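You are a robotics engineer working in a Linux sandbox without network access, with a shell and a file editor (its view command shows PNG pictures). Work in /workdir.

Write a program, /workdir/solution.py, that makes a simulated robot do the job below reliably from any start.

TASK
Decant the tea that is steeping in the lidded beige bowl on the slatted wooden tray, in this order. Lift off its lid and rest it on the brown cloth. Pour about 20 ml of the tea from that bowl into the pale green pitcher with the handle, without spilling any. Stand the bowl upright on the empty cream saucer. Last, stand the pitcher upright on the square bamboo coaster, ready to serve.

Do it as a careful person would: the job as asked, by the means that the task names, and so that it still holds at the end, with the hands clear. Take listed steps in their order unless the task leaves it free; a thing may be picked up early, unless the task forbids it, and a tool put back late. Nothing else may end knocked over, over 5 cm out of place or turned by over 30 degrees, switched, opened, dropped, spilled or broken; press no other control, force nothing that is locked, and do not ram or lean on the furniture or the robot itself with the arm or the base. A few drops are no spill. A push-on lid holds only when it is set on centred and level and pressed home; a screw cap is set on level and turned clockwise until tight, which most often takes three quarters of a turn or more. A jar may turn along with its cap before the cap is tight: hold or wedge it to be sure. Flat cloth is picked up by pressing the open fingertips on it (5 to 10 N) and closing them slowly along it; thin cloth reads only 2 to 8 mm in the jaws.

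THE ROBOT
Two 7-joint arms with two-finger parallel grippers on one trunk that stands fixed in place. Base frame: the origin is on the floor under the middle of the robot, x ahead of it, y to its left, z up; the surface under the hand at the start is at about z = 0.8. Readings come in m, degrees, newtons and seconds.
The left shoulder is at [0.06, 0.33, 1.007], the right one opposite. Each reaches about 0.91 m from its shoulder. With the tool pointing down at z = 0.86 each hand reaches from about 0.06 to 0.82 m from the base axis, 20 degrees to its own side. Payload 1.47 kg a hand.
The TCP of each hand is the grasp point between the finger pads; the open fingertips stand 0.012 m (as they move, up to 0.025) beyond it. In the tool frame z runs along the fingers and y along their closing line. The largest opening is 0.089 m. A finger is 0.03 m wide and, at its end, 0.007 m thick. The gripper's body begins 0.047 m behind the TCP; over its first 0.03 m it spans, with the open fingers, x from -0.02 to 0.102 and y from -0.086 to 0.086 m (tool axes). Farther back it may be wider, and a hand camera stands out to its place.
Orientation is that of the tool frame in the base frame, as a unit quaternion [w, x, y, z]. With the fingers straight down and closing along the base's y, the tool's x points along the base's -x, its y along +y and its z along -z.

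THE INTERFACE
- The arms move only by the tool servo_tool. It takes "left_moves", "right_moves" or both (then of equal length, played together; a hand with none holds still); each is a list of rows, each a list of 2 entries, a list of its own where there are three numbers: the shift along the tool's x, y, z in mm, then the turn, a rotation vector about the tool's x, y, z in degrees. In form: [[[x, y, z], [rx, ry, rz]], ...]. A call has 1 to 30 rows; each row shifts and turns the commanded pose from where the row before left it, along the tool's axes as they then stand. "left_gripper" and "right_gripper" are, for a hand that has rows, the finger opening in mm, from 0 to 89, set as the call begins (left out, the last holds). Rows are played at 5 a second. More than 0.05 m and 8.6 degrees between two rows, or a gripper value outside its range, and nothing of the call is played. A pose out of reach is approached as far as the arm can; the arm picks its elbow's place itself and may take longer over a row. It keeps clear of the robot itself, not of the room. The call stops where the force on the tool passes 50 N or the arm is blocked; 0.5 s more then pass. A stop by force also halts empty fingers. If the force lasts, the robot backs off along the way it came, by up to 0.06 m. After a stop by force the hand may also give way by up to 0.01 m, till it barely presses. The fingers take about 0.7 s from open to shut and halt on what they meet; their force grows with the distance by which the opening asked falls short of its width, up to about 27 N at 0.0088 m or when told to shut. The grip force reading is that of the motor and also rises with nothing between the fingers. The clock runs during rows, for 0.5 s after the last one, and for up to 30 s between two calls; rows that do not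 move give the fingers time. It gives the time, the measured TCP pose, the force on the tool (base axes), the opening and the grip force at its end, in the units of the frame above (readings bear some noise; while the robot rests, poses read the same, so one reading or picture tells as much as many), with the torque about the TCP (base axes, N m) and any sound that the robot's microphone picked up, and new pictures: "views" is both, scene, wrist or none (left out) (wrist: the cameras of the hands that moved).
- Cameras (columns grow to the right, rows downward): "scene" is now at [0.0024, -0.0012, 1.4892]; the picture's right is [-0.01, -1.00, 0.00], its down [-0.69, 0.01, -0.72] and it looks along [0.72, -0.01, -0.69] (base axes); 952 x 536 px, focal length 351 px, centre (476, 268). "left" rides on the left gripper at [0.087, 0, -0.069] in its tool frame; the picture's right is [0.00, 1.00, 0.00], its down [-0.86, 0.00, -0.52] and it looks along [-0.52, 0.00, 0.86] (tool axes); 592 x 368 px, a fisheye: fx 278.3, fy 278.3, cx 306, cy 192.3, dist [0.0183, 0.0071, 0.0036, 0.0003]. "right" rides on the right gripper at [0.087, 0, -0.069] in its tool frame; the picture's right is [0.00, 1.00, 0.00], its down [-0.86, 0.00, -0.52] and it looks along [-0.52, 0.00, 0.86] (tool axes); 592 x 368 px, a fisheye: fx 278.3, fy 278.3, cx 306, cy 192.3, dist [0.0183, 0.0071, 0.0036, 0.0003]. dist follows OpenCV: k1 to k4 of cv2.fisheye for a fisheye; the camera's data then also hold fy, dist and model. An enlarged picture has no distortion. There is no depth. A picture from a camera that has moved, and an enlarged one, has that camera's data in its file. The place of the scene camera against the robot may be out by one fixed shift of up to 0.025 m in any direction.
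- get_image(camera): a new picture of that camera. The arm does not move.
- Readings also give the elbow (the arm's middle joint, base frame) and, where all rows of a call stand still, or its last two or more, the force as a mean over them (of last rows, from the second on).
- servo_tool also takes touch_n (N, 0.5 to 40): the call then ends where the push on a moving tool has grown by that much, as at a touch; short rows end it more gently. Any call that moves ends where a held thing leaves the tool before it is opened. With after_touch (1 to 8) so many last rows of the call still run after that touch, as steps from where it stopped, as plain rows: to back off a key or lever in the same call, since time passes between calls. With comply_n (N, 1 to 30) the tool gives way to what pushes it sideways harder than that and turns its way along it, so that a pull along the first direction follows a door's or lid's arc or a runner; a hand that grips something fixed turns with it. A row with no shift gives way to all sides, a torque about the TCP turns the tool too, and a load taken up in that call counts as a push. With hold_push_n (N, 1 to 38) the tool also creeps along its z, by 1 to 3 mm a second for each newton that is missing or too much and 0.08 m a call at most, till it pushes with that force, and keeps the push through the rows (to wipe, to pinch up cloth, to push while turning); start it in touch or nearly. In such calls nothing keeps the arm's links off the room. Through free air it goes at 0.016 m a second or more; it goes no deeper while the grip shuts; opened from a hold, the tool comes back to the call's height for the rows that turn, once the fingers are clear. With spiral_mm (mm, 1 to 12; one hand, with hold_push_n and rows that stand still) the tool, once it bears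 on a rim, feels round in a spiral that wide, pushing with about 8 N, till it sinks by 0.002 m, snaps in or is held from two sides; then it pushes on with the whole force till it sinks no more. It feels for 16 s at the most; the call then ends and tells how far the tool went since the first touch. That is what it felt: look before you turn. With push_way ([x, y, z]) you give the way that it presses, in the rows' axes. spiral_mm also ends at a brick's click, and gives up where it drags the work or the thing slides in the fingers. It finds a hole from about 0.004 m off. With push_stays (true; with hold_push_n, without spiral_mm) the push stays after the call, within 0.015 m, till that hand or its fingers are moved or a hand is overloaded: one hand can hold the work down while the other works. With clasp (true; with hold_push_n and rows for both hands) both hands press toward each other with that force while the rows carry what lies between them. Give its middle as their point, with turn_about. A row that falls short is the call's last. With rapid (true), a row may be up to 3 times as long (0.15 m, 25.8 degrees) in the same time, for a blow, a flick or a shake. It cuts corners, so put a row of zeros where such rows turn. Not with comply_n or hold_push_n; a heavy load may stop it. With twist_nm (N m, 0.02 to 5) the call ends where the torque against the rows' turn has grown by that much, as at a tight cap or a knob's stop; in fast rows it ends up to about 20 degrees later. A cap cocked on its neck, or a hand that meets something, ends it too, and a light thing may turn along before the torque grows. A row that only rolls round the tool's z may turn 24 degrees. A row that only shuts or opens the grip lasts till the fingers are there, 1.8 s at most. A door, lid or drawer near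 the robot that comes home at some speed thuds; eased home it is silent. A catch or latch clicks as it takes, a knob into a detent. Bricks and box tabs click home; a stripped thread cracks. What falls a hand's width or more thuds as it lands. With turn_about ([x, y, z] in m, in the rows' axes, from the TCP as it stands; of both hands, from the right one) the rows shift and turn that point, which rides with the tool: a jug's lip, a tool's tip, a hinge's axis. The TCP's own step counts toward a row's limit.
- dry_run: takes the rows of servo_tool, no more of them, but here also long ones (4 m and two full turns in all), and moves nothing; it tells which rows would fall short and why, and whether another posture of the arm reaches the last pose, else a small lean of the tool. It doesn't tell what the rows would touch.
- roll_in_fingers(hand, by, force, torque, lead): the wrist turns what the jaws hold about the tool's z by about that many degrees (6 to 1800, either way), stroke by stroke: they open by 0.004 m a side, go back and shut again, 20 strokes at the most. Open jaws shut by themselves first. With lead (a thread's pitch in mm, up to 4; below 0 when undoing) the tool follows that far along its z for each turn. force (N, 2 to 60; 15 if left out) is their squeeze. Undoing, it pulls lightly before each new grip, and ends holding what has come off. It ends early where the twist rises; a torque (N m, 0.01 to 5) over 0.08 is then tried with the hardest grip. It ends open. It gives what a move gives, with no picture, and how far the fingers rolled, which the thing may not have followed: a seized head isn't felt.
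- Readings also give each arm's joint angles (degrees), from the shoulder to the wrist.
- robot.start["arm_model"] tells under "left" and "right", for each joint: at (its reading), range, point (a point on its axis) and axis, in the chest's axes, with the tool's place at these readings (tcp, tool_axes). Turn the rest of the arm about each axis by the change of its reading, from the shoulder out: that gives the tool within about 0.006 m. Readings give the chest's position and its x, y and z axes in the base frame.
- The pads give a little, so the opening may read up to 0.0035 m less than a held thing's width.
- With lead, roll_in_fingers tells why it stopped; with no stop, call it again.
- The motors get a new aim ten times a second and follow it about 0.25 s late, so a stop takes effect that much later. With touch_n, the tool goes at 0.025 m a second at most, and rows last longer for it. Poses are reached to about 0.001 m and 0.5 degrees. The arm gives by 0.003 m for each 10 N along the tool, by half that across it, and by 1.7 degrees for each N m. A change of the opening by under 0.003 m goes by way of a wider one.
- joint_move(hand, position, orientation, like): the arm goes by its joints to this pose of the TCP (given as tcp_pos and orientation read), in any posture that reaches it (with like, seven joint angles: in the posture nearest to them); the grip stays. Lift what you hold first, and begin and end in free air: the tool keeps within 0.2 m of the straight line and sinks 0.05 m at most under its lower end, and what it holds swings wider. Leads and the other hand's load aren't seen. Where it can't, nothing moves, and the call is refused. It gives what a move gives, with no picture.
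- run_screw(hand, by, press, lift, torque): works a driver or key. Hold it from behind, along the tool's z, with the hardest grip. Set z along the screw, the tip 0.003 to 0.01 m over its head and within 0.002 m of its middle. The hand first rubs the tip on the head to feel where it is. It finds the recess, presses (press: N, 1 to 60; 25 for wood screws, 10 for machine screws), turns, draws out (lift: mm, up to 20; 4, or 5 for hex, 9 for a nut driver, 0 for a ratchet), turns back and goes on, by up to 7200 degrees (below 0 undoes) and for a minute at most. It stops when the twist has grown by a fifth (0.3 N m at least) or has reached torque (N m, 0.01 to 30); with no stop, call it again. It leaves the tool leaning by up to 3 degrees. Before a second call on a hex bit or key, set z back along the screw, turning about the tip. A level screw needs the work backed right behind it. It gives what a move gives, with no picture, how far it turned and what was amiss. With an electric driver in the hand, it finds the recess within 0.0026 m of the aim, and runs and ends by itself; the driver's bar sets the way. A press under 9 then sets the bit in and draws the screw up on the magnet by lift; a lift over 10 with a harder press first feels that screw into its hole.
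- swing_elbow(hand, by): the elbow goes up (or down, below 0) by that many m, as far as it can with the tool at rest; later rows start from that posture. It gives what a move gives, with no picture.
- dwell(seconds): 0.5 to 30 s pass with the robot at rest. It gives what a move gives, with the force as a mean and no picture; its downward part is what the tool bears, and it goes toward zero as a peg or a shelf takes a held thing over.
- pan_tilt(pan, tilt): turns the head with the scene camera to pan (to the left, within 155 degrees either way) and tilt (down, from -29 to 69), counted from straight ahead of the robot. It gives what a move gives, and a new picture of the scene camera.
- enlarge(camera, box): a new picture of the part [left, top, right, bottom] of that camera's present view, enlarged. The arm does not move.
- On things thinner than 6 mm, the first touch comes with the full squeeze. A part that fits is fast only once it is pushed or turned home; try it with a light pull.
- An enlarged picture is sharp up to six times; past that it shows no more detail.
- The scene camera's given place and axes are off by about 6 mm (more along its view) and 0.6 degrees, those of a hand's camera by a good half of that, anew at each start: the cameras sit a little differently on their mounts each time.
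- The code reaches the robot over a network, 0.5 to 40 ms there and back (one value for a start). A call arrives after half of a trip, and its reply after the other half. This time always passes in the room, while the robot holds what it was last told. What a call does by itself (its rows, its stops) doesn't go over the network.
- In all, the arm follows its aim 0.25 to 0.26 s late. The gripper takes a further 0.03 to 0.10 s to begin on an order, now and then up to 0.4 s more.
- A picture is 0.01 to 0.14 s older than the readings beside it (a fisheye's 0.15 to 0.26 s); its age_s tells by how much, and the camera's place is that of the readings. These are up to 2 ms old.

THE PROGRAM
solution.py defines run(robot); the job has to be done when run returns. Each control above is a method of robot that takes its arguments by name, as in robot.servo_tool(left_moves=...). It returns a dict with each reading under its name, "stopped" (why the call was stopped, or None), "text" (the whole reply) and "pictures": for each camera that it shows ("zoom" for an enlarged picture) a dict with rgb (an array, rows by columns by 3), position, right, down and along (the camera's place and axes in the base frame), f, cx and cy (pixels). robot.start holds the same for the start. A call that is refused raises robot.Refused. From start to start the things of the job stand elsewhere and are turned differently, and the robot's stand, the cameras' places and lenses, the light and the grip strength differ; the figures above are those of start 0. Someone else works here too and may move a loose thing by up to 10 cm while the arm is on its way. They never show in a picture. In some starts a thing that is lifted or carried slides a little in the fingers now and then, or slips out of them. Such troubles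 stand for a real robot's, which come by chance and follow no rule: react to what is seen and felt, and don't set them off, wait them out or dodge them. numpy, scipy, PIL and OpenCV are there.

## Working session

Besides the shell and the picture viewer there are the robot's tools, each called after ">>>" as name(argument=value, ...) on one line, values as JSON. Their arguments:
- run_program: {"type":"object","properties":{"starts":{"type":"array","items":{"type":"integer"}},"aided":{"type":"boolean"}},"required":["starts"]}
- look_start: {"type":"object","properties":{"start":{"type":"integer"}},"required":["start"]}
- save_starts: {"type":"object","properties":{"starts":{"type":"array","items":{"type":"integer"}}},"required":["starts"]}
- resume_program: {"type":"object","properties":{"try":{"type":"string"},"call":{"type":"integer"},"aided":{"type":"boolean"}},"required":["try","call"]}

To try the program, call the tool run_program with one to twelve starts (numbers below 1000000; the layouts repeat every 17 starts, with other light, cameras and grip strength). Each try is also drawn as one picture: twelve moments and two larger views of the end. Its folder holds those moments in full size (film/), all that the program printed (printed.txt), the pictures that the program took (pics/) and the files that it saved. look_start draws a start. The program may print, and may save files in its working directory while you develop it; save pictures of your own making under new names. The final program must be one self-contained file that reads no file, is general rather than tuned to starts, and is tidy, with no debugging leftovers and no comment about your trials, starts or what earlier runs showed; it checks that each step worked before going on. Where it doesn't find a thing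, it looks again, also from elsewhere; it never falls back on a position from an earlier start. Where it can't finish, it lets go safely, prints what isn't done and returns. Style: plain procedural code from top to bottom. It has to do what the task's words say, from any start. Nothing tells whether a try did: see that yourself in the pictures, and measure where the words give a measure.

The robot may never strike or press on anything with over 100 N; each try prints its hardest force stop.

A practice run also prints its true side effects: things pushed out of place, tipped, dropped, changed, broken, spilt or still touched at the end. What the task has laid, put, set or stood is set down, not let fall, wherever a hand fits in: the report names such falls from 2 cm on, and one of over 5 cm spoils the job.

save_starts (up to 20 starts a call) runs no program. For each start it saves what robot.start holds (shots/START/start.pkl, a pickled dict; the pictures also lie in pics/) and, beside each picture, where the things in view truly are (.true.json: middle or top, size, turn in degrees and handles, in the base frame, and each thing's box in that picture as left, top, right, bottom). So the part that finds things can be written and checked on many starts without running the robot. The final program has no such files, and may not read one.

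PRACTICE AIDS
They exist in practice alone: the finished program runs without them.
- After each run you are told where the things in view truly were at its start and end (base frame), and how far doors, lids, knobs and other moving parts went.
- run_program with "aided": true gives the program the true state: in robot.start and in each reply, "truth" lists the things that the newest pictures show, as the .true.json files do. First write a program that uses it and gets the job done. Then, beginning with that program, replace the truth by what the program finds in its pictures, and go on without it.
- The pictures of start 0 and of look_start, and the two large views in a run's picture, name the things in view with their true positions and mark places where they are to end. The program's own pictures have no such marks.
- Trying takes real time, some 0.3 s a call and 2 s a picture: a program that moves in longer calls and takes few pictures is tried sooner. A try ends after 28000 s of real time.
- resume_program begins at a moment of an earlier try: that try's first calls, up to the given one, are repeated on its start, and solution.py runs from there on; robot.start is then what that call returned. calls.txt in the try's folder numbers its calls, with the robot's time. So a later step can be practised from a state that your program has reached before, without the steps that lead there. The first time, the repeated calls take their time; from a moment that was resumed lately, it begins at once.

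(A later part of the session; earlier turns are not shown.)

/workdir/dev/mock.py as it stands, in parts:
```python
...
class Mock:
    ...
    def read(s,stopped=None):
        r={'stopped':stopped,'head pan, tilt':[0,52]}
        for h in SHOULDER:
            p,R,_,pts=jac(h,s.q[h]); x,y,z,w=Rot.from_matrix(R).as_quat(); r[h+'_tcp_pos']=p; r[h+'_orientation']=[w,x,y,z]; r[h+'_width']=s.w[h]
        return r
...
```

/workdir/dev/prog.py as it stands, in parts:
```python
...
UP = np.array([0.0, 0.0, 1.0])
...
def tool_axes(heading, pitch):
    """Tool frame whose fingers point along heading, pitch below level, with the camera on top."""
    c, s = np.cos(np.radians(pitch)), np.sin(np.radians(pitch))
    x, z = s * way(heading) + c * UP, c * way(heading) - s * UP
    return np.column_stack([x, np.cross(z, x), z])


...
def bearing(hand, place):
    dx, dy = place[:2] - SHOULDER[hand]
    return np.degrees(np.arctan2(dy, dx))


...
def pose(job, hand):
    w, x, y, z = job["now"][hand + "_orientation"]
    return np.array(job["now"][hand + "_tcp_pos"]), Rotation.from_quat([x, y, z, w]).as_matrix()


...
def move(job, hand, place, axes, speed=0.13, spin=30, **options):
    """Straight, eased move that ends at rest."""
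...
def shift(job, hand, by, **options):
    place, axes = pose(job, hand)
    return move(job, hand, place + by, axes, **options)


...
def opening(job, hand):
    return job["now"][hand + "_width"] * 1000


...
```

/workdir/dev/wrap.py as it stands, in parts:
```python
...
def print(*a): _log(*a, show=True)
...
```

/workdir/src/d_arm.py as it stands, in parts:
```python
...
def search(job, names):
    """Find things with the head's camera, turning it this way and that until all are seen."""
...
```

```bash
cd /workdir && grep -A60 "lift_bowl/take r" runs/022_start54/log.txt | head -20 | sed -E 's/\[[-0-9., ]{35,}\]//' | cut -c1-150;  grep -B3 -A24 -m1 "== stand_bowl" runs/022_start54/log.txt | sed -E 's/\[[-0-9., ]{35,}\]//' | cut -c1-170; echo; grep -A16 -m1 "stand_pitcher/take r" runs/022_start46/log.txt | sed -E 's/\[[-0-9., ]{35,}\]//' | cut -c1-170
```

```text
76.4 pour_tea/lift_bowl/take r [668.2, -189.2, 880.1]  [0.4, 0.0, 0.4] 0.0883 0.0  
78.2 pour_tea/lift_bowl/take/set_fingers r [668.4, -189.4, 880.1]  [-1.0, -0.9, 0.4] 0.0743 10.4  
79.5 pour_tea/lift_bowl/take/set_fingers r [668.3, -189.4, 879.9]  [0.2, -0.7, 0.0] 0.0742 25.4  
82.6 pour_tea/lift_bowl/shift r [669.4, -189.7, 966.9]  [0.4, 0.1, -2.1] 0.0751 28.2  
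82.6      held bowl [3.0, -1.0, 14.0] 4 -90.0
82.6      held bowl [3.0, -1.0, 14.0] 4 -90.0
82.6    picture 14 pour_tea/lift_bowl/picture right
82.6    follow True [-23.1, -0.8, 23.8] tilt 4.8 side 0.8 err [0.2, 0.2, 0.0]
86.2 pour_tea r [445.8, -103.1, 967.4]  [0.3, -0.3, -1.1] 0.072 27.2  
86.2      held bowl [7.0, 0.0, 15.0] 1 -56.0
86.2 SLID bowl [3.0, -1.0, 14.0] [7.0, 0.0, 15.0] 1
87.5 pour_tea r [445.7, -102.9, 967.2]  [-0.4, 0.5, -2.1] 0.072 27.6  
87.5      held bowl [7.0, 0.0, 15.0] 1 -56.0
87.5      held bowl [7.0, 0.0, 15.0] 1 -56.0
87.5    picture 15 pour_tea/measure_tea/measure_tea/picture right
87.5    follow True [-19.0, -0.6, 24.0] tilt 0.9 side 0.6 err [-0.4, 0.5, 0.3]
87.5    tea 35.25
90.1 pour_tea/sight r [447.4, -112.4, 947.9]  [-0.6, 0.6, -2.0] 0.072 27.2  
90.1      held bowl [8.0, 0.0, 15.0] 26 -54.0
90.1      held bowl [8.0, 0.0, 15.0] 26 -54.0
109.3    follow True [-18.8, -0.8, 24.1] tilt 0.2 side 0.6 err [-0.2, 0.1, 0.1]
109.3    tea 15.5
109.3 Poured 20 ml.
109.3 ===== stand_bowl
113.9 stand_bowl r [688.9, -293.4, 960.1]  [-0.9, 0.9, -0.7] 0.0634 27.2  
113.9      held bowl [20.0, 0.0, 16.0] 3 -94.0
113.9 SLID bowl [8.0, 0.0, 16.0] [20.0, 0.0, 16.0] 3
116.2 stand_bowl/sight r [694.1, -281.6, 968.5]  [-0.2, 0.6, -1.4] 0.0634 27.4  
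116.2      held bowl [20.0, 0.0, 17.0] 33 -90.0
116.2      held bowl [20.0, 0.0, 17.0] 33 -90.0
116.2    picture 22 stand_bowl/sight/picture right
116.2    follow True [-6.8, -0.7, 24.2] tilt 32.2 side 0.6 err [0.0, 0.6, -0.2]
116.2    find saucer [755.3, -151.7, 861.0] score 0.83 err [-0.7, 1.3]
119.4 stand_bowl r [745.8, -171.2, 948.8]  [1.0, 0.6, -1.6] 0.0634 27.6  
119.4      held bowl [20.0, 0.0, 17.0] 1 -93.0
121.7 stand_bowl/set_down r [746.5, -171.3, 892.5]  [0.6, 0.8, -1.6] 0.0634 27.4  
121.7      held bowl [21.0, 0.0, 17.0] 1 -93.0
121.7      held bowl [21.0, 0.0, 17.0] 1 -93.0
121.7    picture 23 stand_bowl/set_down/picture right
121.7    follow True [-6.9, -0.3, 24.3] tilt 0.2 side 0.7 err [-0.2, 0.4, -0.4]
123.4 stand_bowl/set_down r [745.5, -171.5, 886.4]  [0.0, 0.3, -0.2] 0.0458 0.4  stopped in row 6 (right hand): the held thing left the tool; the commanded pose is now th
123.4 STOP stand_bowl/set_down stopped in row 6 (right hand): the held thing left the tool; the commanded pose is now the measured one
123.4      held bowl [12.0, -1.0, 44.0] 42 -101.0
123.4 SLID bowl [21.0, 0.0, 17.0] [12.0, -1.0, 44.0] 42
123.4 stand_bowl: the bowl is not in the fingers
123.4 ===== let_go
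124.5 let_go/draw_back/set_fingers r [745.6, -171.1, 888.2]  [-0.2, 0.0, 0.5] 0.089 0.0  
124.5      now at bowl [0.766, -0.132, 0.887] 43

153.2 stand_pitcher/take r [303.3, 170.9, 860.9]  [-0.6, -0.1, -0.9] 0.0886 0.0  
154.5 stand_pitcher/take/set_fingers r [303.5, 170.4, 861.5]  [0.4, 1.1, 1.2] 0.0744 27.7  
156.9 stand_pitcher/shift r [303.6, 170.7, 918.2]  [-0.8, 0.5, -0.3] 0.055 0.2  stopped in row 10 (right hand): the held thing left the tool; the commanded pose is now th
156.9 STOP stand_pitcher/shift stopped in row 10 (right hand): the held thing left the tool; the commanded pose is now the measured one
156.9      held pitcher [-12.0, 5.0, 81.0] 0 -34.0
156.9 stand_pitcher: the pitcher is not in the fingers
156.9 ===== let_go
158.0 let_go/draw_back/set_fingers r [303.4, 170.7, 919.3]  [0.8, 0.1, -0.6] 0.0888 0.0  
158.0      now at pitcher [0.315, 0.165, 0.837] 0
160.8 let_go/draw_back/shift r [303.8, 169.7, 988.9]  [-0.3, -0.4, -0.1] 0.0888 0.1  
162.5 let_go/park/rise/shift r [303.7, 169.4, 1031.0]  [0.4, 0.3, 0.0] 0.0888 0.1  
164.6 let_go/park/travel r [469.3, -379.4, 1220.1]  [-0.8, -0.4, -0.8] 0.0888 0.0  
165.3 let_go/park/travel l [469.8, 379.1, 1220.1]  [0.9, 0.4, -0.4] 0.0889 0.1  
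165.3 ===== stand_pitcher
168.2 stand_pitcher/go_over/travel r [287.3, 135.6, 1018.3]  [0.3, 0.1, -1.0] 0.0888 0.1  
170.4 stand_pitcher/go_over/sight r [286.0, 135.4, 1018.1]  [0.3, -0.1, -0.7] 0.0888 0.0  
170.4    picture 27 stand_pitcher/go_over/sight/picture right
```

```bash
cd /workdir && python3 - <<'E'
import glob,re
for name in ('lid','pitcher','bowl'):
  print('=====',name)
  for f in sorted(glob.glob('runs/02*/log.txt')):
    L=open(f).read().split('\n'); out=[]; w=None; last=None; t0=None
    for l in L:
        m=re.search(r'\] (0\.\d+) ([\d.]+) ',l)
        if m: w=float(m.group(1))*1000; F=m.group(2); t=float(l.split()[0])
        if 'take/set_fingers' in l: t0=t; last=None
        m=re.search(r'held %s \[(.*)\] (\d+)'%name,l)
        if m:
            q=[int(float(x)) for x in m.group(1).split(',')]
            if last is None or abs(w-last[0])>.9 or max(abs(a-b) for a,b in zip(q,last[1]))>1: out.append('%s%.0fs w%.1f %s%s'%('F'+F+' ' if last is None else '',t-t0,w,tuple(q[::2]),' t'+m.group(2) if name!='bowl' else '')); last=(w,q)
    if len(out)>1 or f[5:8]=='022': print(f[5:16],' | '.join(out))
E
```

```text
===== lid
020_start44 F27.3 2s w21.0 (-21, 24) t0 | 7s w20.4 (-21, 24) t7 | 16s w20.0 (-21, 22) t10
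021_start46 F24.6 2s w20.7 (-23, 27) t2 | 11s w18.6 (-23, 26) t14
021_start47 F23.8 2s w20.6 (-20, 25) t0 | 29s w88.9 (-21, 26) t0 | 30s w20.6 (-20, 25) t1 | F21.5 2s w20.3 (-21, 24) t1
022_start43 F25.1 2s w21.0 (-20, 26) t0
022_start46 F25.4 2s w21.0 (-20, 24) t1
022_start47 F23.8 2s w20.4 (-21, 24) t0
022_start52 F26.0 2s w20.6 (-21, 25) t0
022_start54 F26.9 2s w20.4 (-20, 24) t1
022_start55 F27.7 2s w20.9 (-21, 25) t0 | 5s w9.3 (-65, 71) t32
022_start56 F0.0 2s w9.8 (-44, 57) t9 | F21.7 2s w20.5 (-20, 26) t8 | 4s w10.1 (-63, 53) t55
022_start57 F27.7 2s w20.8 (-21, 24) t0
022_start58 F26.7 2s w20.3 (-19, 26) t1
022_start59 F26.8 2s w21.0 (-21, 24) t0
===== pitcher
020_start39 F28.1 2s w75.2 (-13, 24) t0 | 6s w74.3 (-13, 27) t1 | 8s w73.6 (-12, 29) t2
020_start44 F28.6 2s w75.7 (-13, 24) t0 | 6s w74.5 (-12, 28) t1
021_start43 F28.1 2s w75.5 (15, 22) t0 | 6s w72.6 (16, 27) t0 | F28.2 2s w74.2 (15, 23) t0 | 6s w72.8 (16, 27) t0 | 21s w72.8 (15, 32) t1 | F27.2 2s w74.5 (17, 23) t0
022_start43 F28.4 3s w75.4 (14, 23) t0
022_start46 F0.2 2s w55.0 (-12, 81) t0 | F28.1 2s w75.7 (-12, 22) t0
022_start47 F23.8 3s w75.9 (14, 22) t0
022_start52 F27.9 2s w76.2 (16, 23) t0
022_start54 
022_start55 
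022_start56 
022_start57 F27.9 2s w76.1 (-13, 22) t0
022_start58 F28.1 3s w75.8 (-15, 24) t0
022_start59 F27.7 3s w75.5 (-14, 23) t0
===== bowl
020_start36 F23.4 3s w73.2 (6, 13) | 38s w72.2 (7, 13)
020_start37 F18.6 3s w73.4 (5, 13) | 18s w70.0 (11, 15) | 35s w67.7 (14, 16)
020_start39 F26.3 3s w74.2 (5, 13) | 34s w72.5 (7, 14)
020_start41 F26.5 3s w74.2 (4, 15) | 7s w72.5 (7, 15) | 36s w69.7 (11, 16) | 38s w65.9 (17, 17)
020_start42 F26.6 3s w73.8 (5, 14) | 18s w73.1 (7, 14)
020_start43 F27.7 3s w70.5 (9, 14) | 35s w66.6 (16, 14) | 40s w64.0 (19, 15)
020_start44 F24.3 3s w73.3 (6, 12) | 7s w72.6 (6, 14) | 11s w72.3 (8, 14) | 17s w68.3 (13, 16)
021_start43 F26.7 3s w73.5 (6, 14) | 14s w71.5 (8, 15) | 35s w68.8 (13, 16) | 38s w67.0 (15, 16)
021_start45 F26.8 3s w70.6 (9, 14) | 11s w69.8 (11, 13)
021_start46 F26.7 3s w75.5 (3, 12) | 8s w74.0 (5, 11) | 32s w71.6 (8, 12) | 39s w66.7 (15, 12)
021_start49 F19.9 3s w74.5 (5, 11) | 7s w72.9 (7, 11) | 38s w68.5 (12, 12)
021_start50 F26.5 3s w74.7 (5, 13) | 12s w72.9 (6, 13)
022_start43 F26.8 3s w74.0 (5, 14) | 8s w74.7 (3, 14) | 27s w70.8 (9, 15) | 30s w68.8 (12, 16)
022_start46 F28.2 3s w75.1 (2, 11)
022_start47 F23.2 3s w73.6 (6, 13)
022_start52 F26.2 3s w74.6 (5, 12) | 7s w74.6 (5, 12) | 44s w73.8 (5, 12)
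022_start54 F28.2 3s w75.1 (3, 14) | 7s w72.0 (7, 15) | 34s w63.4 (20, 16) | 44s w45.8 (12, 44)
022_start55 
022_start56 
022_start57 F26.5 3s w75.6 (3, 12)
022_start58 F24.9 3s w72.9 (7, 13)
022_start59 F25.5 3s w74.2 (5, 13)
```

```bash
cd /workdir && head -30 runs/022_start58/calls.txt | cut -c1-100; grep -n -E "lift_lid/sight r|lift_bowl/sight r" runs/022_start58/log.txt | cut -c1-100; sed -n 31,50p runs/022_start58/calls.txt | cut -c1-100
cat > dev/exp1.py <<'E'

def run(robot):
    job = {"robot": robot, "now": robot.start, "place": {}, "tray": None, "grey": {}, "mount": {c: np.zeros(6) for c in ("scene", "left", "right")}, "load": {"right": None, "left": None}}
    T = lambda n: [t for t in job["now"]["truth"] if t["name"] == n][0]
    knob = np.array([0.674, -0.177, 0.921]); h = bearing("right", knob)
    for pitch, w in (50, 27), (65, 27), (80, 27), (90, 27), (90, 42), (90, 60), (90, 0), (65, 0):
        ax = tool_axes(h, pitch)
        corner = ax @ [-0.015, 0, 0.0245] * [1, 1, 0] if pitch < 85 else np.zeros(3)
        move(job, "right", knob - corner + 0.04 * UP, ax, right_gripper=w)
        hit = move(job, "right", knob - corner, ax, speed=0.005, touch_n=1.5)
        r = robot.dwell(seconds=1)
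        print(pitch, w, hit, np.round((pose(job, "right")[0] - knob) * 1000, 1), r["right_mean force"], opening(job, "right"))
        shift(job, "right", 0.025 * UP)
E
cat dev/prog.py dev/exp1.py > solution.py
```

```text
1 3.3 s joint_move
2 3.3 s get_image
3 6.5 s joint_move
4 6.5 s get_image
5 7.9 s pan_tilt
6 7.9 s get_image
7 13.3 s joint_move
8 15.6 s servo_tool
9 15.6 s get_image
10 17.4 s servo_tool
11 17.4 s get_image
12 21.2 s servo_tool
13 21.2 s get_image
14 24.6 s servo_tool
15 24.6 s get_image
16 28.0 s servo_tool
17 28.0 s get_image
18 31.0 s servo_tool
19 31.0 s get_image
20 35.4 s servo_tool
21 37.0 s servo_tool
22 39.1 s servo_tool
23 43.8 s servo_tool
24 43.8 s get_image
25 48.3 s servo_tool
26 53.2 s servo_tool
27 54.4 s servo_tool
28 55.5 s servo_tool
29 56.6 s servo_tool
30 59.5 s servo_tool
29:31.0 rest_lid/lift_lid/sight r [673.4, -176.7, 995.8] [11.0, 9.0, 3.0, 119.0, -1.0, 12.0, 1.0] [-
65:73.3 pour_tea/lift_bowl/sight r [645.4, -253.4, 911.0] [-6.0, 26.0, -7.0, 110.0, 80.0, 69.0, -132
31 61.2 s servo_tool
32 61.2 s get_image
33 64.1 s servo_tool
34 65.5 s joint_move
35 67.0 s servo_tool
36 67.0 s get_image
37 71.4 s servo_tool
38 73.3 s servo_tool
39 73.3 s get_image
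40 78.7 s servo_tool
41 80.0 s servo_tool
42 81.3 s servo_tool
43 84.4 s servo_tool
44 84.5 s get_image
45 88.5 s servo_tool
46 89.8 s servo_tool
47 89.8 s enlarge
48 92.6 s servo_tool
49 92.6 s get_image
50 94.9 s servo_tool
```

```bash
cd /workdir; ls; ls dev src runs | head -150; wc -l src/*; cat dev/exp1.py; cat dev/build.sh
```

```text
dev
pics
runs
shots
solution.py
src
start0
dev:
aided1.py
aided2.py
build.sh
cal0.npy
clear.py
col.py
exp1.py
gate.py
geo.py
iksim.py
kin.py
lay.py
lib0.py
lib1.py
m.png
m2.png
mock.py
mock_all.txt
mock_m.txt
mont.py
pk.py
prog.py
pt.py
pv.py
reach.py
reg.py
sheet0.png
sheet12.png
sheet6.png
src_021
stat.py
sub.py
t1.py
t10.py
t11.py
t12.py
t13.py
t14.py
t15.py
t16.py
t17.py
t18.py
t19.py
t2.py
t20.py
t21.py
t3.py
t4.py
t5.py
t6.py
t7.py
t8.py
t9.py
table.py
vol.py
wrap.py

runs:
002_start0
003_start0
004_start0
005_start0
006_start0
007_start0
008_start0
009_start5
010_start18
010_start23
010_start26
010_start33
011_start0
012_start0
013_start0
014_start0
015_start0
017_start34
017_start35
018_start40
019_start34
019_start35
020_start36
020_start37
020_start38
020_start39
020_start41
020_start42
020_start43
020_start44
021_start43
021_start45
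021_start46
021_start47
021_start48
021_start49
021_start50
021_start51
021_start52
021_start53
022_start43
022_start46
022_start47
022_start52
022_start54
022_start55
022_start56
022_start57
022_start58
022_start59

src:
a_head.py
b_geom.py
c_pics.py
d_arm.py
e_steps.py
   59 src/a_head.py
   53 src/b_geom.py
  234 src/c_pics.py
  272 src/d_arm.py
  241 src/e_steps.py
  859 total

def run(robot):
    job = {"robot": robot, "now": robot.start, "place": {}, "tray": None, "grey": {}, "mount": {c: np.zeros(6) for c in ("scene", "left", "right")}, "load": {"right": None, "left": None}}
    T = lambda n: [t for t in job["now"]["truth"] if t["name"] == n][0]
    knob = np.array([0.674, -0.177, 0.921]); h = bearing("right", knob)
    for pitch, w in (50, 27), (65, 27), (80, 27), (90, 27), (90, 42), (90, 60), (90, 0), (65, 0):
        ax = tool_axes(h, pitch)
        corner = ax @ [-0.015, 0, 0.0245] * [1, 1, 0] if pitch < 85 else np.zeros(3)
        move(job, "right", knob - corner + 0.04 * UP, ax, right_gripper=w)
        hit = move(job, "right", knob - corner, ax, speed=0.005, touch_n=1.5)
        r = robot.dwell(seconds=1)
        print(pitch, w, hit, np.round((pose(job, "right")[0] - knob) * 1000, 1), r["right_mean force"], opening(job, "right"))
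        shift(job, "right", 0.025 * UP)
#!/bin/bash
cd /workdir; cat src/a_head.py src/b_geom.py src/c_pics.py src/d_arm.py src/e_steps.py > dev/prog.py
if [ "$1" = log ]; then sed 's/^    if scores.max() < least_score:/    _D["score"] = scores.max()\n&/' dev/prog.py | cat - dev/wrap.py > solution.py; elif [ "$1" = final ]; then cp dev/prog.py solution.py; fi
```

```bash
cd /workdir; cat src/a_head.py src/b_geom.py src/d_arm.py
```

```text
"""Decant tea: lid onto the cloth, 20 ml into the pitcher, bowl onto the saucer, pitcher onto the coaster.

Lengths are in metres, angles in degrees, volumes in ml; places are in the base frame.
"""
from collections import namedtuple

import cv2
import numpy as np
from scipy.optimize import least_squares
from scipy.spatial.transform import Rotation

UP = np.array([0.0, 0.0, 1.0])
SHOULDER = {"left": np.array([0.06, 0.33]), "right": np.array([0.06, -0.33])}
INWARD = {"left": -1, "right": 1}  # sign of a turn toward the robot's middle
CAMERA_PLACE = np.array([0.087, 0.0, -0.069])  # hand camera, in the tool frame
CAMERA_VIEW = np.array([-0.52, 0.0, 0.854])
COUNTER, TRAY = 0.800, 0.850  # heights of the two work surfaces

# Ranges of hue, saturation and lightness, all taken against the grey of the counter.
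COLOURS = {
    "grey": ((-181, 181), (-1.0, 0.16), (-0.8, 0.7)),
    "beige": ((8, 30), (0.27, 1.0), (-1.0, 0.6)),
    "wall": ((0, 45), (0.27, 2.0), (-2.5, 0.6)),
    "cream": ((3, 32), (0.11, 0.42), (0.2, 1.3)),
    "brown": ((10, 36), (0.16, 0.30), (-0.5, 0.35)),
    "green": ((-60, -4), (0.10, 0.7), (-1.0, 1.1)),
    "bamboo": ((18, 42), (0.28, 1.2), (-0.7, 0.7)),
    "red": ((42, 80), (0.55, 3.0), (-2.0, 0.5)),
}
# size is a radius or half a side; height is that of the outline over what the thing stands on;
# insets are the distances inside a round outline at which the colour has to show.
Thing = namedtuple("Thing", "colour outline size height insets least_score")
THINGS = {
    "bowl": Thing("beige", "disc", 0.0460, 0.0555, (0.008,), 0.72),
    "saucer": Thing("cream", "disc", 0.0510, 0.0110, (0.008, 0.018), 0.40),
    "lid": Thing("beige", "disc", 0.0370, 0.0025, (0.008,), 0.40),
    "cup": Thing("green", "disc", 0.0370, 0.0320, (0.005,), 0.50),
    "pitcher": Thing("green", "ring", 0.0360, 0.0730, (0.008,), 0.50),
    "coaster": Thing("bamboo", "square", 0.0425, 0.0070, (), 0.56),
    "cloth": Thing("brown", "square", 0.0820, 0.0040, (), 0.56),
}
# The inside of the bowl: volume of tea, and the depth under the rim and radius of its surface.
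TEA_ML = (4, 8, 15, 24, 35, 48, 61)
TEA_DEPTH = (0.0437, 0.0414, 0.0381, 0.0342, 0.0302, 0.0258, 0.0217)
TEA_RADIUS = (0.0215, 0.0237, 0.0260, 0.0279, 0.0297, 0.0313, 0.0326)
# Openings of the fingers in mm: on the way in, the steps of shutting, on a good hold, on letting go.
Grip = namedtuple("Grip", "before shutting holding after")
GRIPS = {
    "lid": Grip(42, (10,), 20.5, 45),
    "bowl": Grip(89, (71, 45), 74.0, 85),
    "pitcher": Grip(89, (55,), 75.5, 89),
}

WANTED_ML = 20.0
POUR_TILT, POUR_LEFT_ML, POUR_ML_PER_DEGREE = 52.3, 15.0, 1.55  # what stays in the tipped bowl
LIP = np.array([0.046, 0.0, 0.0555])  # pouring lip, from the bowl's foot
LID_SEAT = 0.0075  # the lid's edge, under the bowl's rim
WELL = 0.004  # floor of the saucer and of the coaster, over what they stand on
CARRY = TRAY + 0.087  # height of a load's foot that clears the cups and the pitcher


# ---------------------------------------------------------------- geometry

def way(heading):
    return np.array([np.cos(np.radians(heading)), np.sin(np.radians(heading)), 0.0])


def tool_axes(heading, pitch):
    """Tool frame whose fingers point along heading, pitch below level, with the camera on top."""
    c, s = np.cos(np.radians(pitch)), np.sin(np.radians(pitch))
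    x, z = s * way(heading) + c * UP, c * way(heading) - s * UP
    return np.column_stack([x, np.cross(z, x), z])


def thing_axes(heading, tilt=0.0):
    """Forward, left and up of a thing that faces heading and is tipped forward by tilt."""
    return Rotation.from_euler("ZY", [heading, tilt], degrees=True).as_matrix()


def view_pose(target, heading, pitch, distance):
    """Tool pose from which the hand's camera looks straight at target."""
    axes = tool_axes(heading, pitch)
    return target - axes @ (CAMERA_PLACE + distance * CAMERA_VIEW), axes


def carrying(load, place, heading, tilt=0.0, point=(0, 0, 0)):
    """Tool pose that brings a point of the load (in its own axes, from its foot) to place."""
    frame = thing_axes(heading, tilt)
    axes = frame @ load["axes"].T
    return place - frame @ point - axes @ load["foot"], axes


def bearing(hand, place):
    dx, dy = place[:2] - SHOULDER[hand]
    return np.degrees(np.arctan2(dy, dx))


def apart(a, b):
    """Level distance between two places."""
    return np.linalg.norm(np.asarray(a)[:2] - np.asarray(b)[:2])


def at_height(place, z):
    return np.array([place[0], place[1], z])


def spokes(count, axis=UP):
    """Unit vectors all round an axis."""
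    u = np.cross([0.0, 1.0, 0.0], axis)
    u /= np.linalg.norm(u)
    angles = np.linspace(0, 2 * np.pi, count, endpoint=False)[:, None]
    return np.cos(angles) * u + np.sin(angles) * np.cross(axis, u)


# ---------------------------------------------------------------- moving

def pose(job, hand):
    w, x, y, z = job["now"][hand + "_orientation"]
    return np.array(job["now"][hand + "_tcp_pos"]), Rotation.from_quat([x, y, z, w]).as_matrix()


def turn_between(axes, other):
    return Rotation.from_matrix(axes.T @ other).as_rotvec(degrees=True)


def play(job, hand, poses, **options):
    """Lead the hand through these poses. True if the touch asked for ended the way."""
    rows, (place, axes) = [], pose(job, hand)
    for next_place, next_axes in poses:
        rows.append([(axes.T @ (next_place - place) * 1000).tolist(), turn_between(axes, next_axes).tolist()])
        place, axes = next_place, next_axes
    for first in range(0, len(rows), 30):
        job["now"] = job["robot"].servo_tool(**{hand + "_moves": rows[first:first + 30]}, **options)
        check_load(job, hand)
        if job["now"]["stopped"] and "touch_n" in options:
            return True
        if job["now"]["stopped"]:
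            raise RuntimeError(job["now"]["stopped"])
    reached, reached_axes = pose(job, hand)
    if np.linalg.norm(reached - place) > 0.006 or np.linalg.norm(turn_between(reached_axes, axes)) > 2.5:
        raise RuntimeError(f"the {hand} hand fell short of its aim")
    return False


def move(job, hand, place, axes, speed=0.13, spin=30, **options):
    """Straight, eased move that ends at rest."""
    start, start_axes = pose(job, hand)
    turn = turn_between(start_axes, axes)
    count = int(np.ceil(5 * max(np.linalg.norm(place - start) / speed, np.linalg.norm(turn) / spin, 0.2)))
    shares = np.cumsum([1 / 3, 2 / 3] + [1] * (count - 1) + [2 / 3, 1 / 3, 0]) / (count + 1)
    return play(job, hand, [(start + k * (place - start),
                             start_axes @ Rotation.from_rotvec(k * turn, degrees=True).as_matrix())
                            for k in shares], **options)


def shift(job, hand, by, **options):
    place, axes = pose(job, hand)
    return move(job, hand, place + by, axes, **options)


def travel(job, hand, place, axes):
    """Take the empty hand by its joints to a pose in free air, with the elbow up."""
    x, y, z, w = Rotation.from_matrix(axes).as_quat().tolist()
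    job["now"] = job["robot"].joint_move(hand=hand, position=place.tolist(), orientation=[w, x, y, z],
                                         like=[INWARD[hand] * float(bearing(hand, place)), 0, 0, 110, 0, 40, 0])
    if job["now"]["stopped"]:
        raise RuntimeError(job["now"]["stopped"])


def rise(job, hand):
    """Lift the empty hand clear of everything on the counter."""
    short = 1.03 - pose(job, hand)[0][2]
    if short > 0.01:
        shift(job, hand, short * UP)


def park(job, hand):
    rise(job, hand)
    travel(job, hand, np.array([0.47, 1.15 * SHOULDER[hand][1], 1.22]), tool_axes(0, 45))


def handier(left_place, right_reach, right_place, left_reach):
    """The right hand, unless the left place is beyond it and the right place is within the left's reach."""
    beyond = apart(left_place, SHOULDER["right"]) > right_reach
    return "left" if beyond and apart(right_place, SHOULDER["left"]) < left_reach else "right"


# ---------------------------------------------------------------- holding

def opening(job, hand):
    return job["now"][hand + "_width"] * 1000


def set_fingers(job, hand, width, lift=0.0):
    place, axes = pose(job, hand)
    play(job, hand, [(place + lift * UP, axes)] * 3, **{hand + "_gripper": float(width)})


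def check_load(job, hand):
    """Notice when the fingers have shut because their load is gone."""
    load = job["load"][hand]
    if load and opening(job, hand) < GRIPS[load["name"]].shutting[-1] + 2:
        job["load"][hand] = None
        place, axes = pose(job, hand)
        foot = place + axes @ load["foot"]
        on_tray = cv2.pointPolygonTest(job["tray"], foot[:2].tolist(), False) > 0
        job["place"][load["name"]] = at_height(foot, (TRAY if on_tray else COUNTER) + THINGS[load["name"]].height)
        raise RuntimeError(f"the {load['name']} is not in the fingers")


def take(job, hand, name, foot, heading, place, axes):
    """Feel the way in to the given tool pose and shut the fingers on the thing that stands at foot."""
    grip = GRIPS[name]
    if move(job, hand, place, axes, speed=0.02, touch_n=3, **{hand + "_gripper": grip.before}):
        raise RuntimeError(f"the fingers met something on their way to the {name}")
    for width in grip.shutting:
        set_fingers(job, hand, width)
    if abs(opening(job, hand) - grip.holding) > 5:
        raise RuntimeError(f"the fingers have no good hold of the {name}")
    place, axes = pose(job, hand)
    job["load"][hand] = {"name": name, "foot": axes.T @ (foot - place), "axes": axes.T @ thing_axes(heading),
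                         "home": (foot, heading)}


def set_down(job, hand, foot, heading):
    """Lower the load till it stands at foot, let go and draw the fingers back."""
    load = job["load"][hand]
    move(job, hand, *carrying(load, foot + 0.025 * UP, heading), speed=0.06)
    if load["name"] == "bowl":
        picture(job, hand)
        move(job, hand, *carrying(load, foot + 0.018 * UP, heading), speed=0.03)
    if not move(job, hand, *carrying(load, foot - 0.012 * UP, heading), speed=0.007, touch_n=1.5):
        raise RuntimeError(f"the {load['name']} found nothing to stand on")
    job["load"][hand] = None
    job["place"][load["name"]] = foot + THINGS[load["name"]].height * UP
    grip = GRIPS[load["name"]]
    for width in np.arange(opening(job, hand) + 2, grip.holding + 6, 3.5):  # lets it sink gently if it rode up
        set_fingers(job, hand, width, 0.001)
    draw_back(job, hand, grip.after)


def draw_back(job, hand, width):
    set_fingers(job, hand, width, 0.001)
    shift(job, hand, -0.07 * pose(job, hand)[1][:, 2], speed=0.05)


def let_go(job):
    """Stand what is held back where it was taken from, and take both hands out of the way."""
    for hand, load in job["load"].items():
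        place, axes = pose(job, hand)
        if load:
            forward = axes @ load["axes"][:, 0]
            foot, heading = load["home"]
            move(job, hand, *carrying(load, at_height(place + axes @ load["foot"], CARRY),
                                      np.degrees(np.arctan2(forward[1], forward[0]))), speed=0.05)
            move(job, hand, *carrying(load, at_height(foot, CARRY), heading))
            set_down(job, hand, foot, heading)
        elif place[2] < 1.0:
            draw_back(job, hand, 89)
        park(job, hand)


# ---------------------------------------------------------------- looking

def picture(job, camera, box=None):
    """A new picture, with the camera's mounting error taken out and the hand and its load masked."""
    if box:
        raw = job["robot"].enlarge(camera=camera, box=box)["pictures"]["zoom"]
    else:
        raw = job["robot"].get_image(camera=camera)["pictures"][camera]
    place, axes = (None, np.eye(3)) if camera == "scene" else pose(job, camera)
    pic = remount(prepare(raw, axes), job["mount"][camera])
    if camera not in job["grey"]:
        job["grey"][camera] = counter_grey(pic)
    pic["tone"] -= job["grey"][camera]
    pic["tone"] -= exposure(pic)
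    if camera == "scene":
        return pic
    load = job["load"][camera]
    if load:
        if load["name"] == "bowl":
            pic["bowl in view"] = follow_bowl(pic, load, place, axes)
        hide_round(pic, load["name"], place + axes @ load["foot"], axes @ load["axes"][:, 2])
    half = job["now"][camera + "_width"] / 2
    finger = np.array([[x, half + y, z] for x in (-0.017, 0.017)
                       for y, z in ((0, 0.022), (0.012, 0.022), (0, -0.047), (0.04, -0.047))])
    for side in (-1, 1):
        hide(pic, place + finger * [1, side, 1] @ axes.T)
    return pic


def follow_bowl(pic, load, place, axes):
    """Update how the bowl sits in the fingers from its rim; False if the rim can't be made out."""
    up = axes @ load["axes"][:, 2]
    rim = place + axes @ load["foot"] + LIP[2] * up
    for guess in (0, 0, 0), (0.008, 0, 0), (0, 0, 0.008), (-0.008, 0, 0), (0, 0, -0.008):
        middle, axis, share = fit_free_rim(pic, "bowl", rim + axes @ guess, up)
        if share > 0.6:
            up = axes.T @ axis
            forward = np.cross(up, [0, 1, 0]) / np.hypot(up[0], up[2])
            load["axes"] = np.column_stack([forward, np.cross(up, forward), up])
            load["foot"] = axes.T @ (middle - place) - LIP[2] * up
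            return True
    return False


def search(job, names):
    """Find things with the head's camera, turning it this way and that until all are seen."""
    missing = list(names)
    for pan, tilt in (0, 52), (-25, 50), (25, 50), (0, 38):
        if not np.allclose(job["now"]["head pan, tilt"], (pan, tilt), atol=1):
            job["now"] = job["robot"].pan_tilt(pan=pan, tilt=tilt)
        pic = picture(job, "scene")
        if job["tray"] is None:
            job["tray"] = tray_outline(pic)
        for name in missing.copy() if job["tray"] is not None else ():
            first_height = (TRAY if name in ("bowl", "saucer") else COUNTER) + THINGS[name].height
            height = job["place"][name][2] if name in job["place"] else first_height
            found = find(pic, name, np.array([0.5, 0.0, height]), 0.7, job["tray"])
            if found is not None:
                job["place"][name] = found
                missing.remove(name)
        if not missing:
            return
    raise RuntimeError("can't see the " + " or the ".join(missing))


def sight(job, hand, name, view, tolerance=0.015):
    """Take up the pose view(place of the thing) and look, until it is seen where it was expected."""
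    for _ in range(6):
        expected = job["place"][name]
        move(job, hand, *view(expected))
        pic = picture(job, hand)
        found = find(pic, name, expected, 0.13, job["tray"])
        if found is None:
            search(job, [name])
            continue
        job["place"][name] = found
        if apart(found, expected) < tolerance:
            return pic
    raise RuntimeError(f"can't get a steady view of the {name}")


def go_over(job, hand, name):
    """Bring the empty hand over a thing and look straight down on it."""
    def view(place):
        return view_pose(place, bearing(hand, place), 58, 0.25)
    rise(job, hand)
    travel(job, hand, *view(job["place"][name]))
    return sight(job, hand, name, view)


def calibrate(job, hand):
    """Work out how the hand's camera sits on its mount from four views of the bowl's rim."""
    pic = go_over(job, hand, "bowl")
    views = [(pic, fit_level_rim(pic, "bowl", job["place"]["bowl"], np.eye(3)))]
    for turn, pitch in (50, 30), (10, 65), (-35, 45):
        pic = sight(job, hand, "bowl",
                    lambda rim: view_pose(rim, bearing(hand, rim) + INWARD[hand] * turn, pitch, 0.21))
        views.append((pic, fit_level_rim(pic, "bowl", job["place"]["bowl"], np.eye(3))))

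    def direction_and_range(pic, point):
        return np.append(project(pic, point) / 0.5, np.linalg.norm(point - pic["position"]) / 0.001)

    def residuals(x):
        """Misses of the views, and the mounting error itself, each in units of its usual size."""
        misses = [direction_and_range(remount(pic, x[:6]), job["place"]["bowl"] + [*x[6:], 0])
                  - direction_and_range(pic, seen) for pic, seen in views]
        return np.concatenate(misses + [x[:3] / 0.004, x[3:6] / 0.007])

    fit = least_squares(residuals, np.zeros(8), x_scale=0.001)
    if abs(fit.fun).max() > 6:
        raise RuntimeError("the views of the bowl disagree")
    job["mount"][hand], job["place"]["bowl"] = fit.x[:6], job["place"]["bowl"] + [*fit.x[6:], 0]


def check_stands(job, pic, name, base, tolerance):
    """Make sure that the thing just seen is on its base, and that the base doesn't show somewhere else."""
    hide_round(pic, name, job["place"][name] - THINGS[name].height * UP, UP)
    found = find(pic, base, job["place"][base], 0.13, job["tray"])
    if found is not None:
        job["place"][base] = found
    if apart(job["place"][name], job["place"][base]) > tolerance:
        raise RuntimeError(f"the {name} is not in the middle of the {base}")
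```

```bash
cd /workdir; cat src/e_steps.py
```

```text
# ---------------------------------------------------------------- the steps

def look_round(job):
    """Find everything, and bring the head's camera into line with the right hand's."""
    for hand in SHOULDER:
        park(job, hand)
        picture(job, hand)
    search(job, ["bowl", "cloth", "pitcher", "coaster"])
    seen_by_head = job["place"]["bowl"]
    calibrate(job, "right")
    error = job["place"]["bowl"] - seen_by_head
    if np.linalg.norm(error) < 0.06:
        job["mount"]["scene"][:3] += error
        job["tray"] += error[:2].astype(np.float32)
        for name in "cloth", "pitcher", "coaster":
            job["place"][name] = job["place"][name] + error


def lift_lid(job, hand):
    """Take the lid by its knob: off the bowl, or from where it has got to."""
    on_bowl = apart(job["place"].get("lid", job["place"]["bowl"]), job["place"]["bowl"]) < 0.03
    name, over_foot = ("bowl", LID_SEAT) if on_bowl else ("lid", THINGS["lid"].height)
    if pose(job, hand)[0][2] > 1.15:
        go_over(job, hand, name)
    sight(job, hand, name, lambda rim: (rim + (0.0975 - over_foot) * UP, tool_axes(bearing(hand, rim), 50)))
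    foot = job["place"][name] - over_foot * UP
    heading = bearing(hand, foot)
    take(job, hand, "lid", foot, heading, foot + 0.0435 * UP, tool_axes(heading, 50))
    shift(job, hand, (CARRY - foot[2]) * UP, speed=0.05)


def rest_lid(job):
    hand = handier(job["place"]["cloth"], 0.81, job["place"]["bowl"], 0.80)
    if hand == "left":
        park(job, "right")
    if not job["mount"][hand].any():
        calibrate(job, hand)
    lift_lid(job, hand)

    def facing(cloth):
        """A near cloth is met from the side, so that the wrist never stands straight."""
        return bearing(hand, cloth) + INWARD[hand] * np.interp(apart(cloth, SHOULDER[hand]), (0.6, 0.72), (35, 0))

    sight(job, hand, "cloth", lambda cloth: carrying(
        job["load"][hand], at_height(cloth - 0.09 * way(facing(cloth)), CARRY), facing(cloth)), 0.03)
    cloth = job["place"]["cloth"]
    heading = facing(cloth)
    spot = cloth - np.clip(apart(cloth, SHOULDER[hand]) - 0.82, 0, 0.04) * way(heading)
    set_down(job, hand, spot, heading)

    pic = sight(job, hand, "lid", lambda lid: view_pose(lid, heading, 50, 0.24))
    check_stands(job, pic, "lid", "cloth", 0.05)
    if hand == "left":
        park(job, hand)


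def bowl_grip(foot, heading):
    """Tool pose that cradles the bowl low on its flaring wall."""
    return foot + 0.029 * UP - 0.013 * way(heading), tool_axes(heading, 24)


def free_heading(job, pic):
    """Heading from which the open fingers best clear the cups and the saucer beside the bowl."""
    foot = job["place"]["bowl"] - LIP[2] * UP
    neighbours = []
    for name in "cup", "cup", "saucer":
        found = find(pic, name, at_height(foot, TRAY + THINGS[name].height), 0.16, job["tray"],
                     [place for place, _ in neighbours])
        if found is not None:
            neighbours.append((found, THINGS[name].size + 0.001))
            job["place"][name] = found
    fingers = np.array([[x, y, z] for x in (-0.015, 0, 0.015) for y in (-0.0515, 0.0515)
                        for z in np.linspace(-0.045, 0.012, 20)])
    easiest = bearing("right", foot) + 55

    def merit(heading):
        place, axes = bowl_grip(foot, heading)
        points = place + fingers @ axes.T
        gaps = [np.hypot(np.maximum(np.linalg.norm((points - rim)[:, :2], axis=1) - radius, 0),
                         np.maximum(points[:, 2] - rim[2], 0)).min() for rim, radius in neighbours]
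        return min(gaps + [0.008]) - 0.00005 * abs(heading - easiest)
    return max(easiest + np.arange(-90, 32, 2), key=merit)


def lift_bowl(job):
    heading = free_heading(job, go_over(job, "right", "bowl"))

    def before(rim, up=0.0):
        place, axes = bowl_grip(rim - LIP[2] * UP, heading)
        return place - 0.075 * axes[:, 2] + up * UP, axes
    rim = job["place"]["bowl"]
    move(job, "right", *before(rim, 0.06))
    sight(job, "right", "bowl", before)
    if apart(job["place"]["bowl"], rim) > 0.008:
        raise RuntimeError("the bowl has been moved")
    foot = job["place"]["bowl"] - LIP[2] * UP
    take(job, "right", "bowl", foot, heading, *bowl_grip(foot, heading))
    shift(job, "right", (CARRY - foot[2]) * UP, speed=0.05)
    picture(job, "right")


def measure_tea(job):
    load = job["load"]["right"]
    for _ in range(2):
        pic = picture(job, "right", [166, 100, 446, 368])
        place, axes = pose(job, "right")
        up = axes @ load["axes"][:, 2]
        volume = tea_volume(pic, place + axes @ load["foot"] + LIP[2] * up, up) if pic["bowl in view"] else None
        if volume is not None:
            return volume
        shift(job, "right", 0.02 * UP)
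    raise RuntimeError("can't make out the level of the tea")


def pouring_pose(job, rim, tilt, short=0.008, above=None):
    """Tool pose with the bowl tipped and its lip short of the pitcher's middle, above its rim."""
    heading = bearing("right", rim) + np.interp(apart(rim, SHOULDER["right"]), (0.25, 0.45, 0.7), (95, 62, 40))
    above = above or np.interp(tilt, (32, 45, 53), (0.045, 0.028, 0.022))
    return carrying(job["load"]["right"], rim - short * way(heading) + above * UP, heading, tilt, LIP)


def tip_bowl(job, steepest):
    """Tip the bowl over the pitcher in stages, watching how it sits; returns the tilt that it reached."""
    rim, tilt = job["place"]["pitcher"], 32.0
    for stage, rests in (steepest - 9, 0), (steepest - 3, 0), (steepest, 12):
        tilts = [*np.linspace(tilt, stage, int(abs(stage - tilt)) + 2)[1:]] + [stage] * (rests + 1)
        play(job, "right", [pouring_pose(job, rim, t) for t in tilts])
        picture(job, "right")
        tilt = np.degrees(np.arccos(pose(job, "right")[1][2] @ job["load"]["right"]["axes"][:, 2]))
    play(job, "right", [pouring_pose(job, rim, t) for t in [*np.linspace(tilt, 32, 9)[1:], 32, 32, 32]])
    return tilt


def pour_tea(job):
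    def level_beside():
        move(job, "right", *pouring_pose(job, job["place"]["pitcher"], 0, 0.085, 0.12), spin=20)
        play(job, "right", [pose(job, "right")] * 4)
        return measure_tea(job)

    lift_bowl(job)
    left = level_beside()
    keep = job.setdefault("tea at first", left) - WANTED_ML
    tilt = POUR_TILT - (keep - POUR_LEFT_ML) / POUR_ML_PER_DEGREE
    for _ in range(4):
        if left < keep + 1.75:
            break
        sight(job, "right", "pitcher", lambda rim: pouring_pose(job, rim, 26, 0.085, 0.075))
        sight(job, "right", "pitcher", lambda rim: pouring_pose(job, rim, 32), 0.005)
        reached = tip_bowl(job, tilt)
        left = level_beside()
        tilt = reached + min((left - keep) / POUR_ML_PER_DEGREE, 8)
    print(f"Poured {job['tea at first'] - left:.0f} ml.")
    if abs(left - keep) > 5:
        raise RuntimeError(f"that is not about {WANTED_ML:.0f} ml")


def stand_bowl(job):
    if not job["load"]["right"]:
        lift_bowl(job)
    if "saucer" not in job["place"]:
        search(job, ["saucer"])

    def over(saucer, short=0.0, tilt=0.0):
        heading = bearing("right", saucer) + 50
        return carrying(job["load"]["right"], at_height(saucer - short * way(heading), CARRY), heading, tilt)
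    move(job, "right", *over(job["place"]["saucer"], 0.14))
    sight(job, "right", "saucer", lambda saucer: over(saucer, 0.14, 30))
    saucer = job["place"]["saucer"]
    heading = bearing("right", saucer) + 50
    move(job, "right", *over(saucer), speed=0.1)
    set_down(job, "right", at_height(saucer, TRAY + WELL), heading)

    pic = sight(job, "right", "bowl", lambda rim: view_pose(rim, heading, 20, 0.16))
    if fit_free_rim(pic, "bowl", job["place"]["bowl"], UP)[1][2] < np.cos(np.radians(8)):
        raise RuntimeError("the bowl does not stand upright")
    check_stands(job, pic, "bowl", "saucer", 0.008)


def stand_pitcher(job):
    hand = handier(job["place"]["pitcher"], 0.65, job["place"]["coaster"], 0.70)
    if hand == "left":
        park(job, "right")
    handle = handle_heading(go_over(job, hand, "pitcher"), job["place"]["pitcher"])
    if handle is None:
        raise RuntimeError("can't see the pitcher's handle")
    rim = job["place"]["pitcher"]
    offset = np.clip((handle - bearing(hand, rim) + 90) % 180 - 90, -65, 65)
    heading = bearing(hand, rim) + offset
    axes = tool_axes(heading, 90)
    move(job, hand, rim + 0.08 * UP, axes, **{hand + "_gripper": 89})
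    sight(job, hand, "pitcher", lambda seen: (seen + 0.04 * UP, axes))
    if apart(job["place"]["pitcher"], rim) > 0.012:
        raise RuntimeError("the pitcher has been moved")
    rim = job["place"]["pitcher"]
    take(job, hand, "pitcher", rim - THINGS["pitcher"].height * UP, heading, rim - 0.013 * UP, axes)
    shift(job, hand, 0.06 * UP, speed=0.05)

    def facing(coaster):
        """Sideways where the reach allows, so that the handle points past the tray."""
        aside = np.interp(apart(coaster, SHOULDER[hand]), (0.55, 0.68), (85, 0))
        return bearing(hand, coaster) + np.copysign(aside, offset)

    sight(job, hand, "coaster", lambda coaster: carrying(
        job["load"][hand], coaster + 0.1 * UP - 0.055 * way(facing(coaster)), facing(coaster)))
    coaster = job["place"]["coaster"]
    set_down(job, hand, at_height(coaster, COUNTER + WELL), facing(coaster))

    axes = pose(job, hand)[1]
    pic = sight(job, hand, "pitcher", lambda seen: (seen + 0.09 * UP, axes))
    check_stands(job, pic, "pitcher", "coaster", 0.012)
    park(job, hand)


def attempt(job, action):
    """Carry out an action; False, with the reason printed, if it failed."""
    try:
        action(job)
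        return True
    except (RuntimeError, job["robot"].Refused) as trouble:
        print(f"{action.__name__}: {trouble}")
        return False


def run(robot):
    job = {"robot": robot, "now": robot.start, "place": {}, "tray": None, "grey": {},
           "mount": {camera: np.zeros(6) for camera in ("scene", "left", "right")},
           "load": {"right": None, "left": None}}
    steps = [(look_round, "finding the things"), (rest_lid, "lid on the cloth"),
             (pour_tea, "tea in the pitcher"), (stand_bowl, "bowl on the saucer"),
             (stand_pitcher, "pitcher on the coaster")]
    for index, (step, _) in enumerate(steps):
        for _ in range(4):
            if attempt(job, step):
                break
            attempt(job, let_go) or attempt(job, let_go)
        else:
            print("Not done: " + ", ".join(what for _, what in steps[index:]) + ".")
            return
    print("The tea is decanted and ready to serve.")
```

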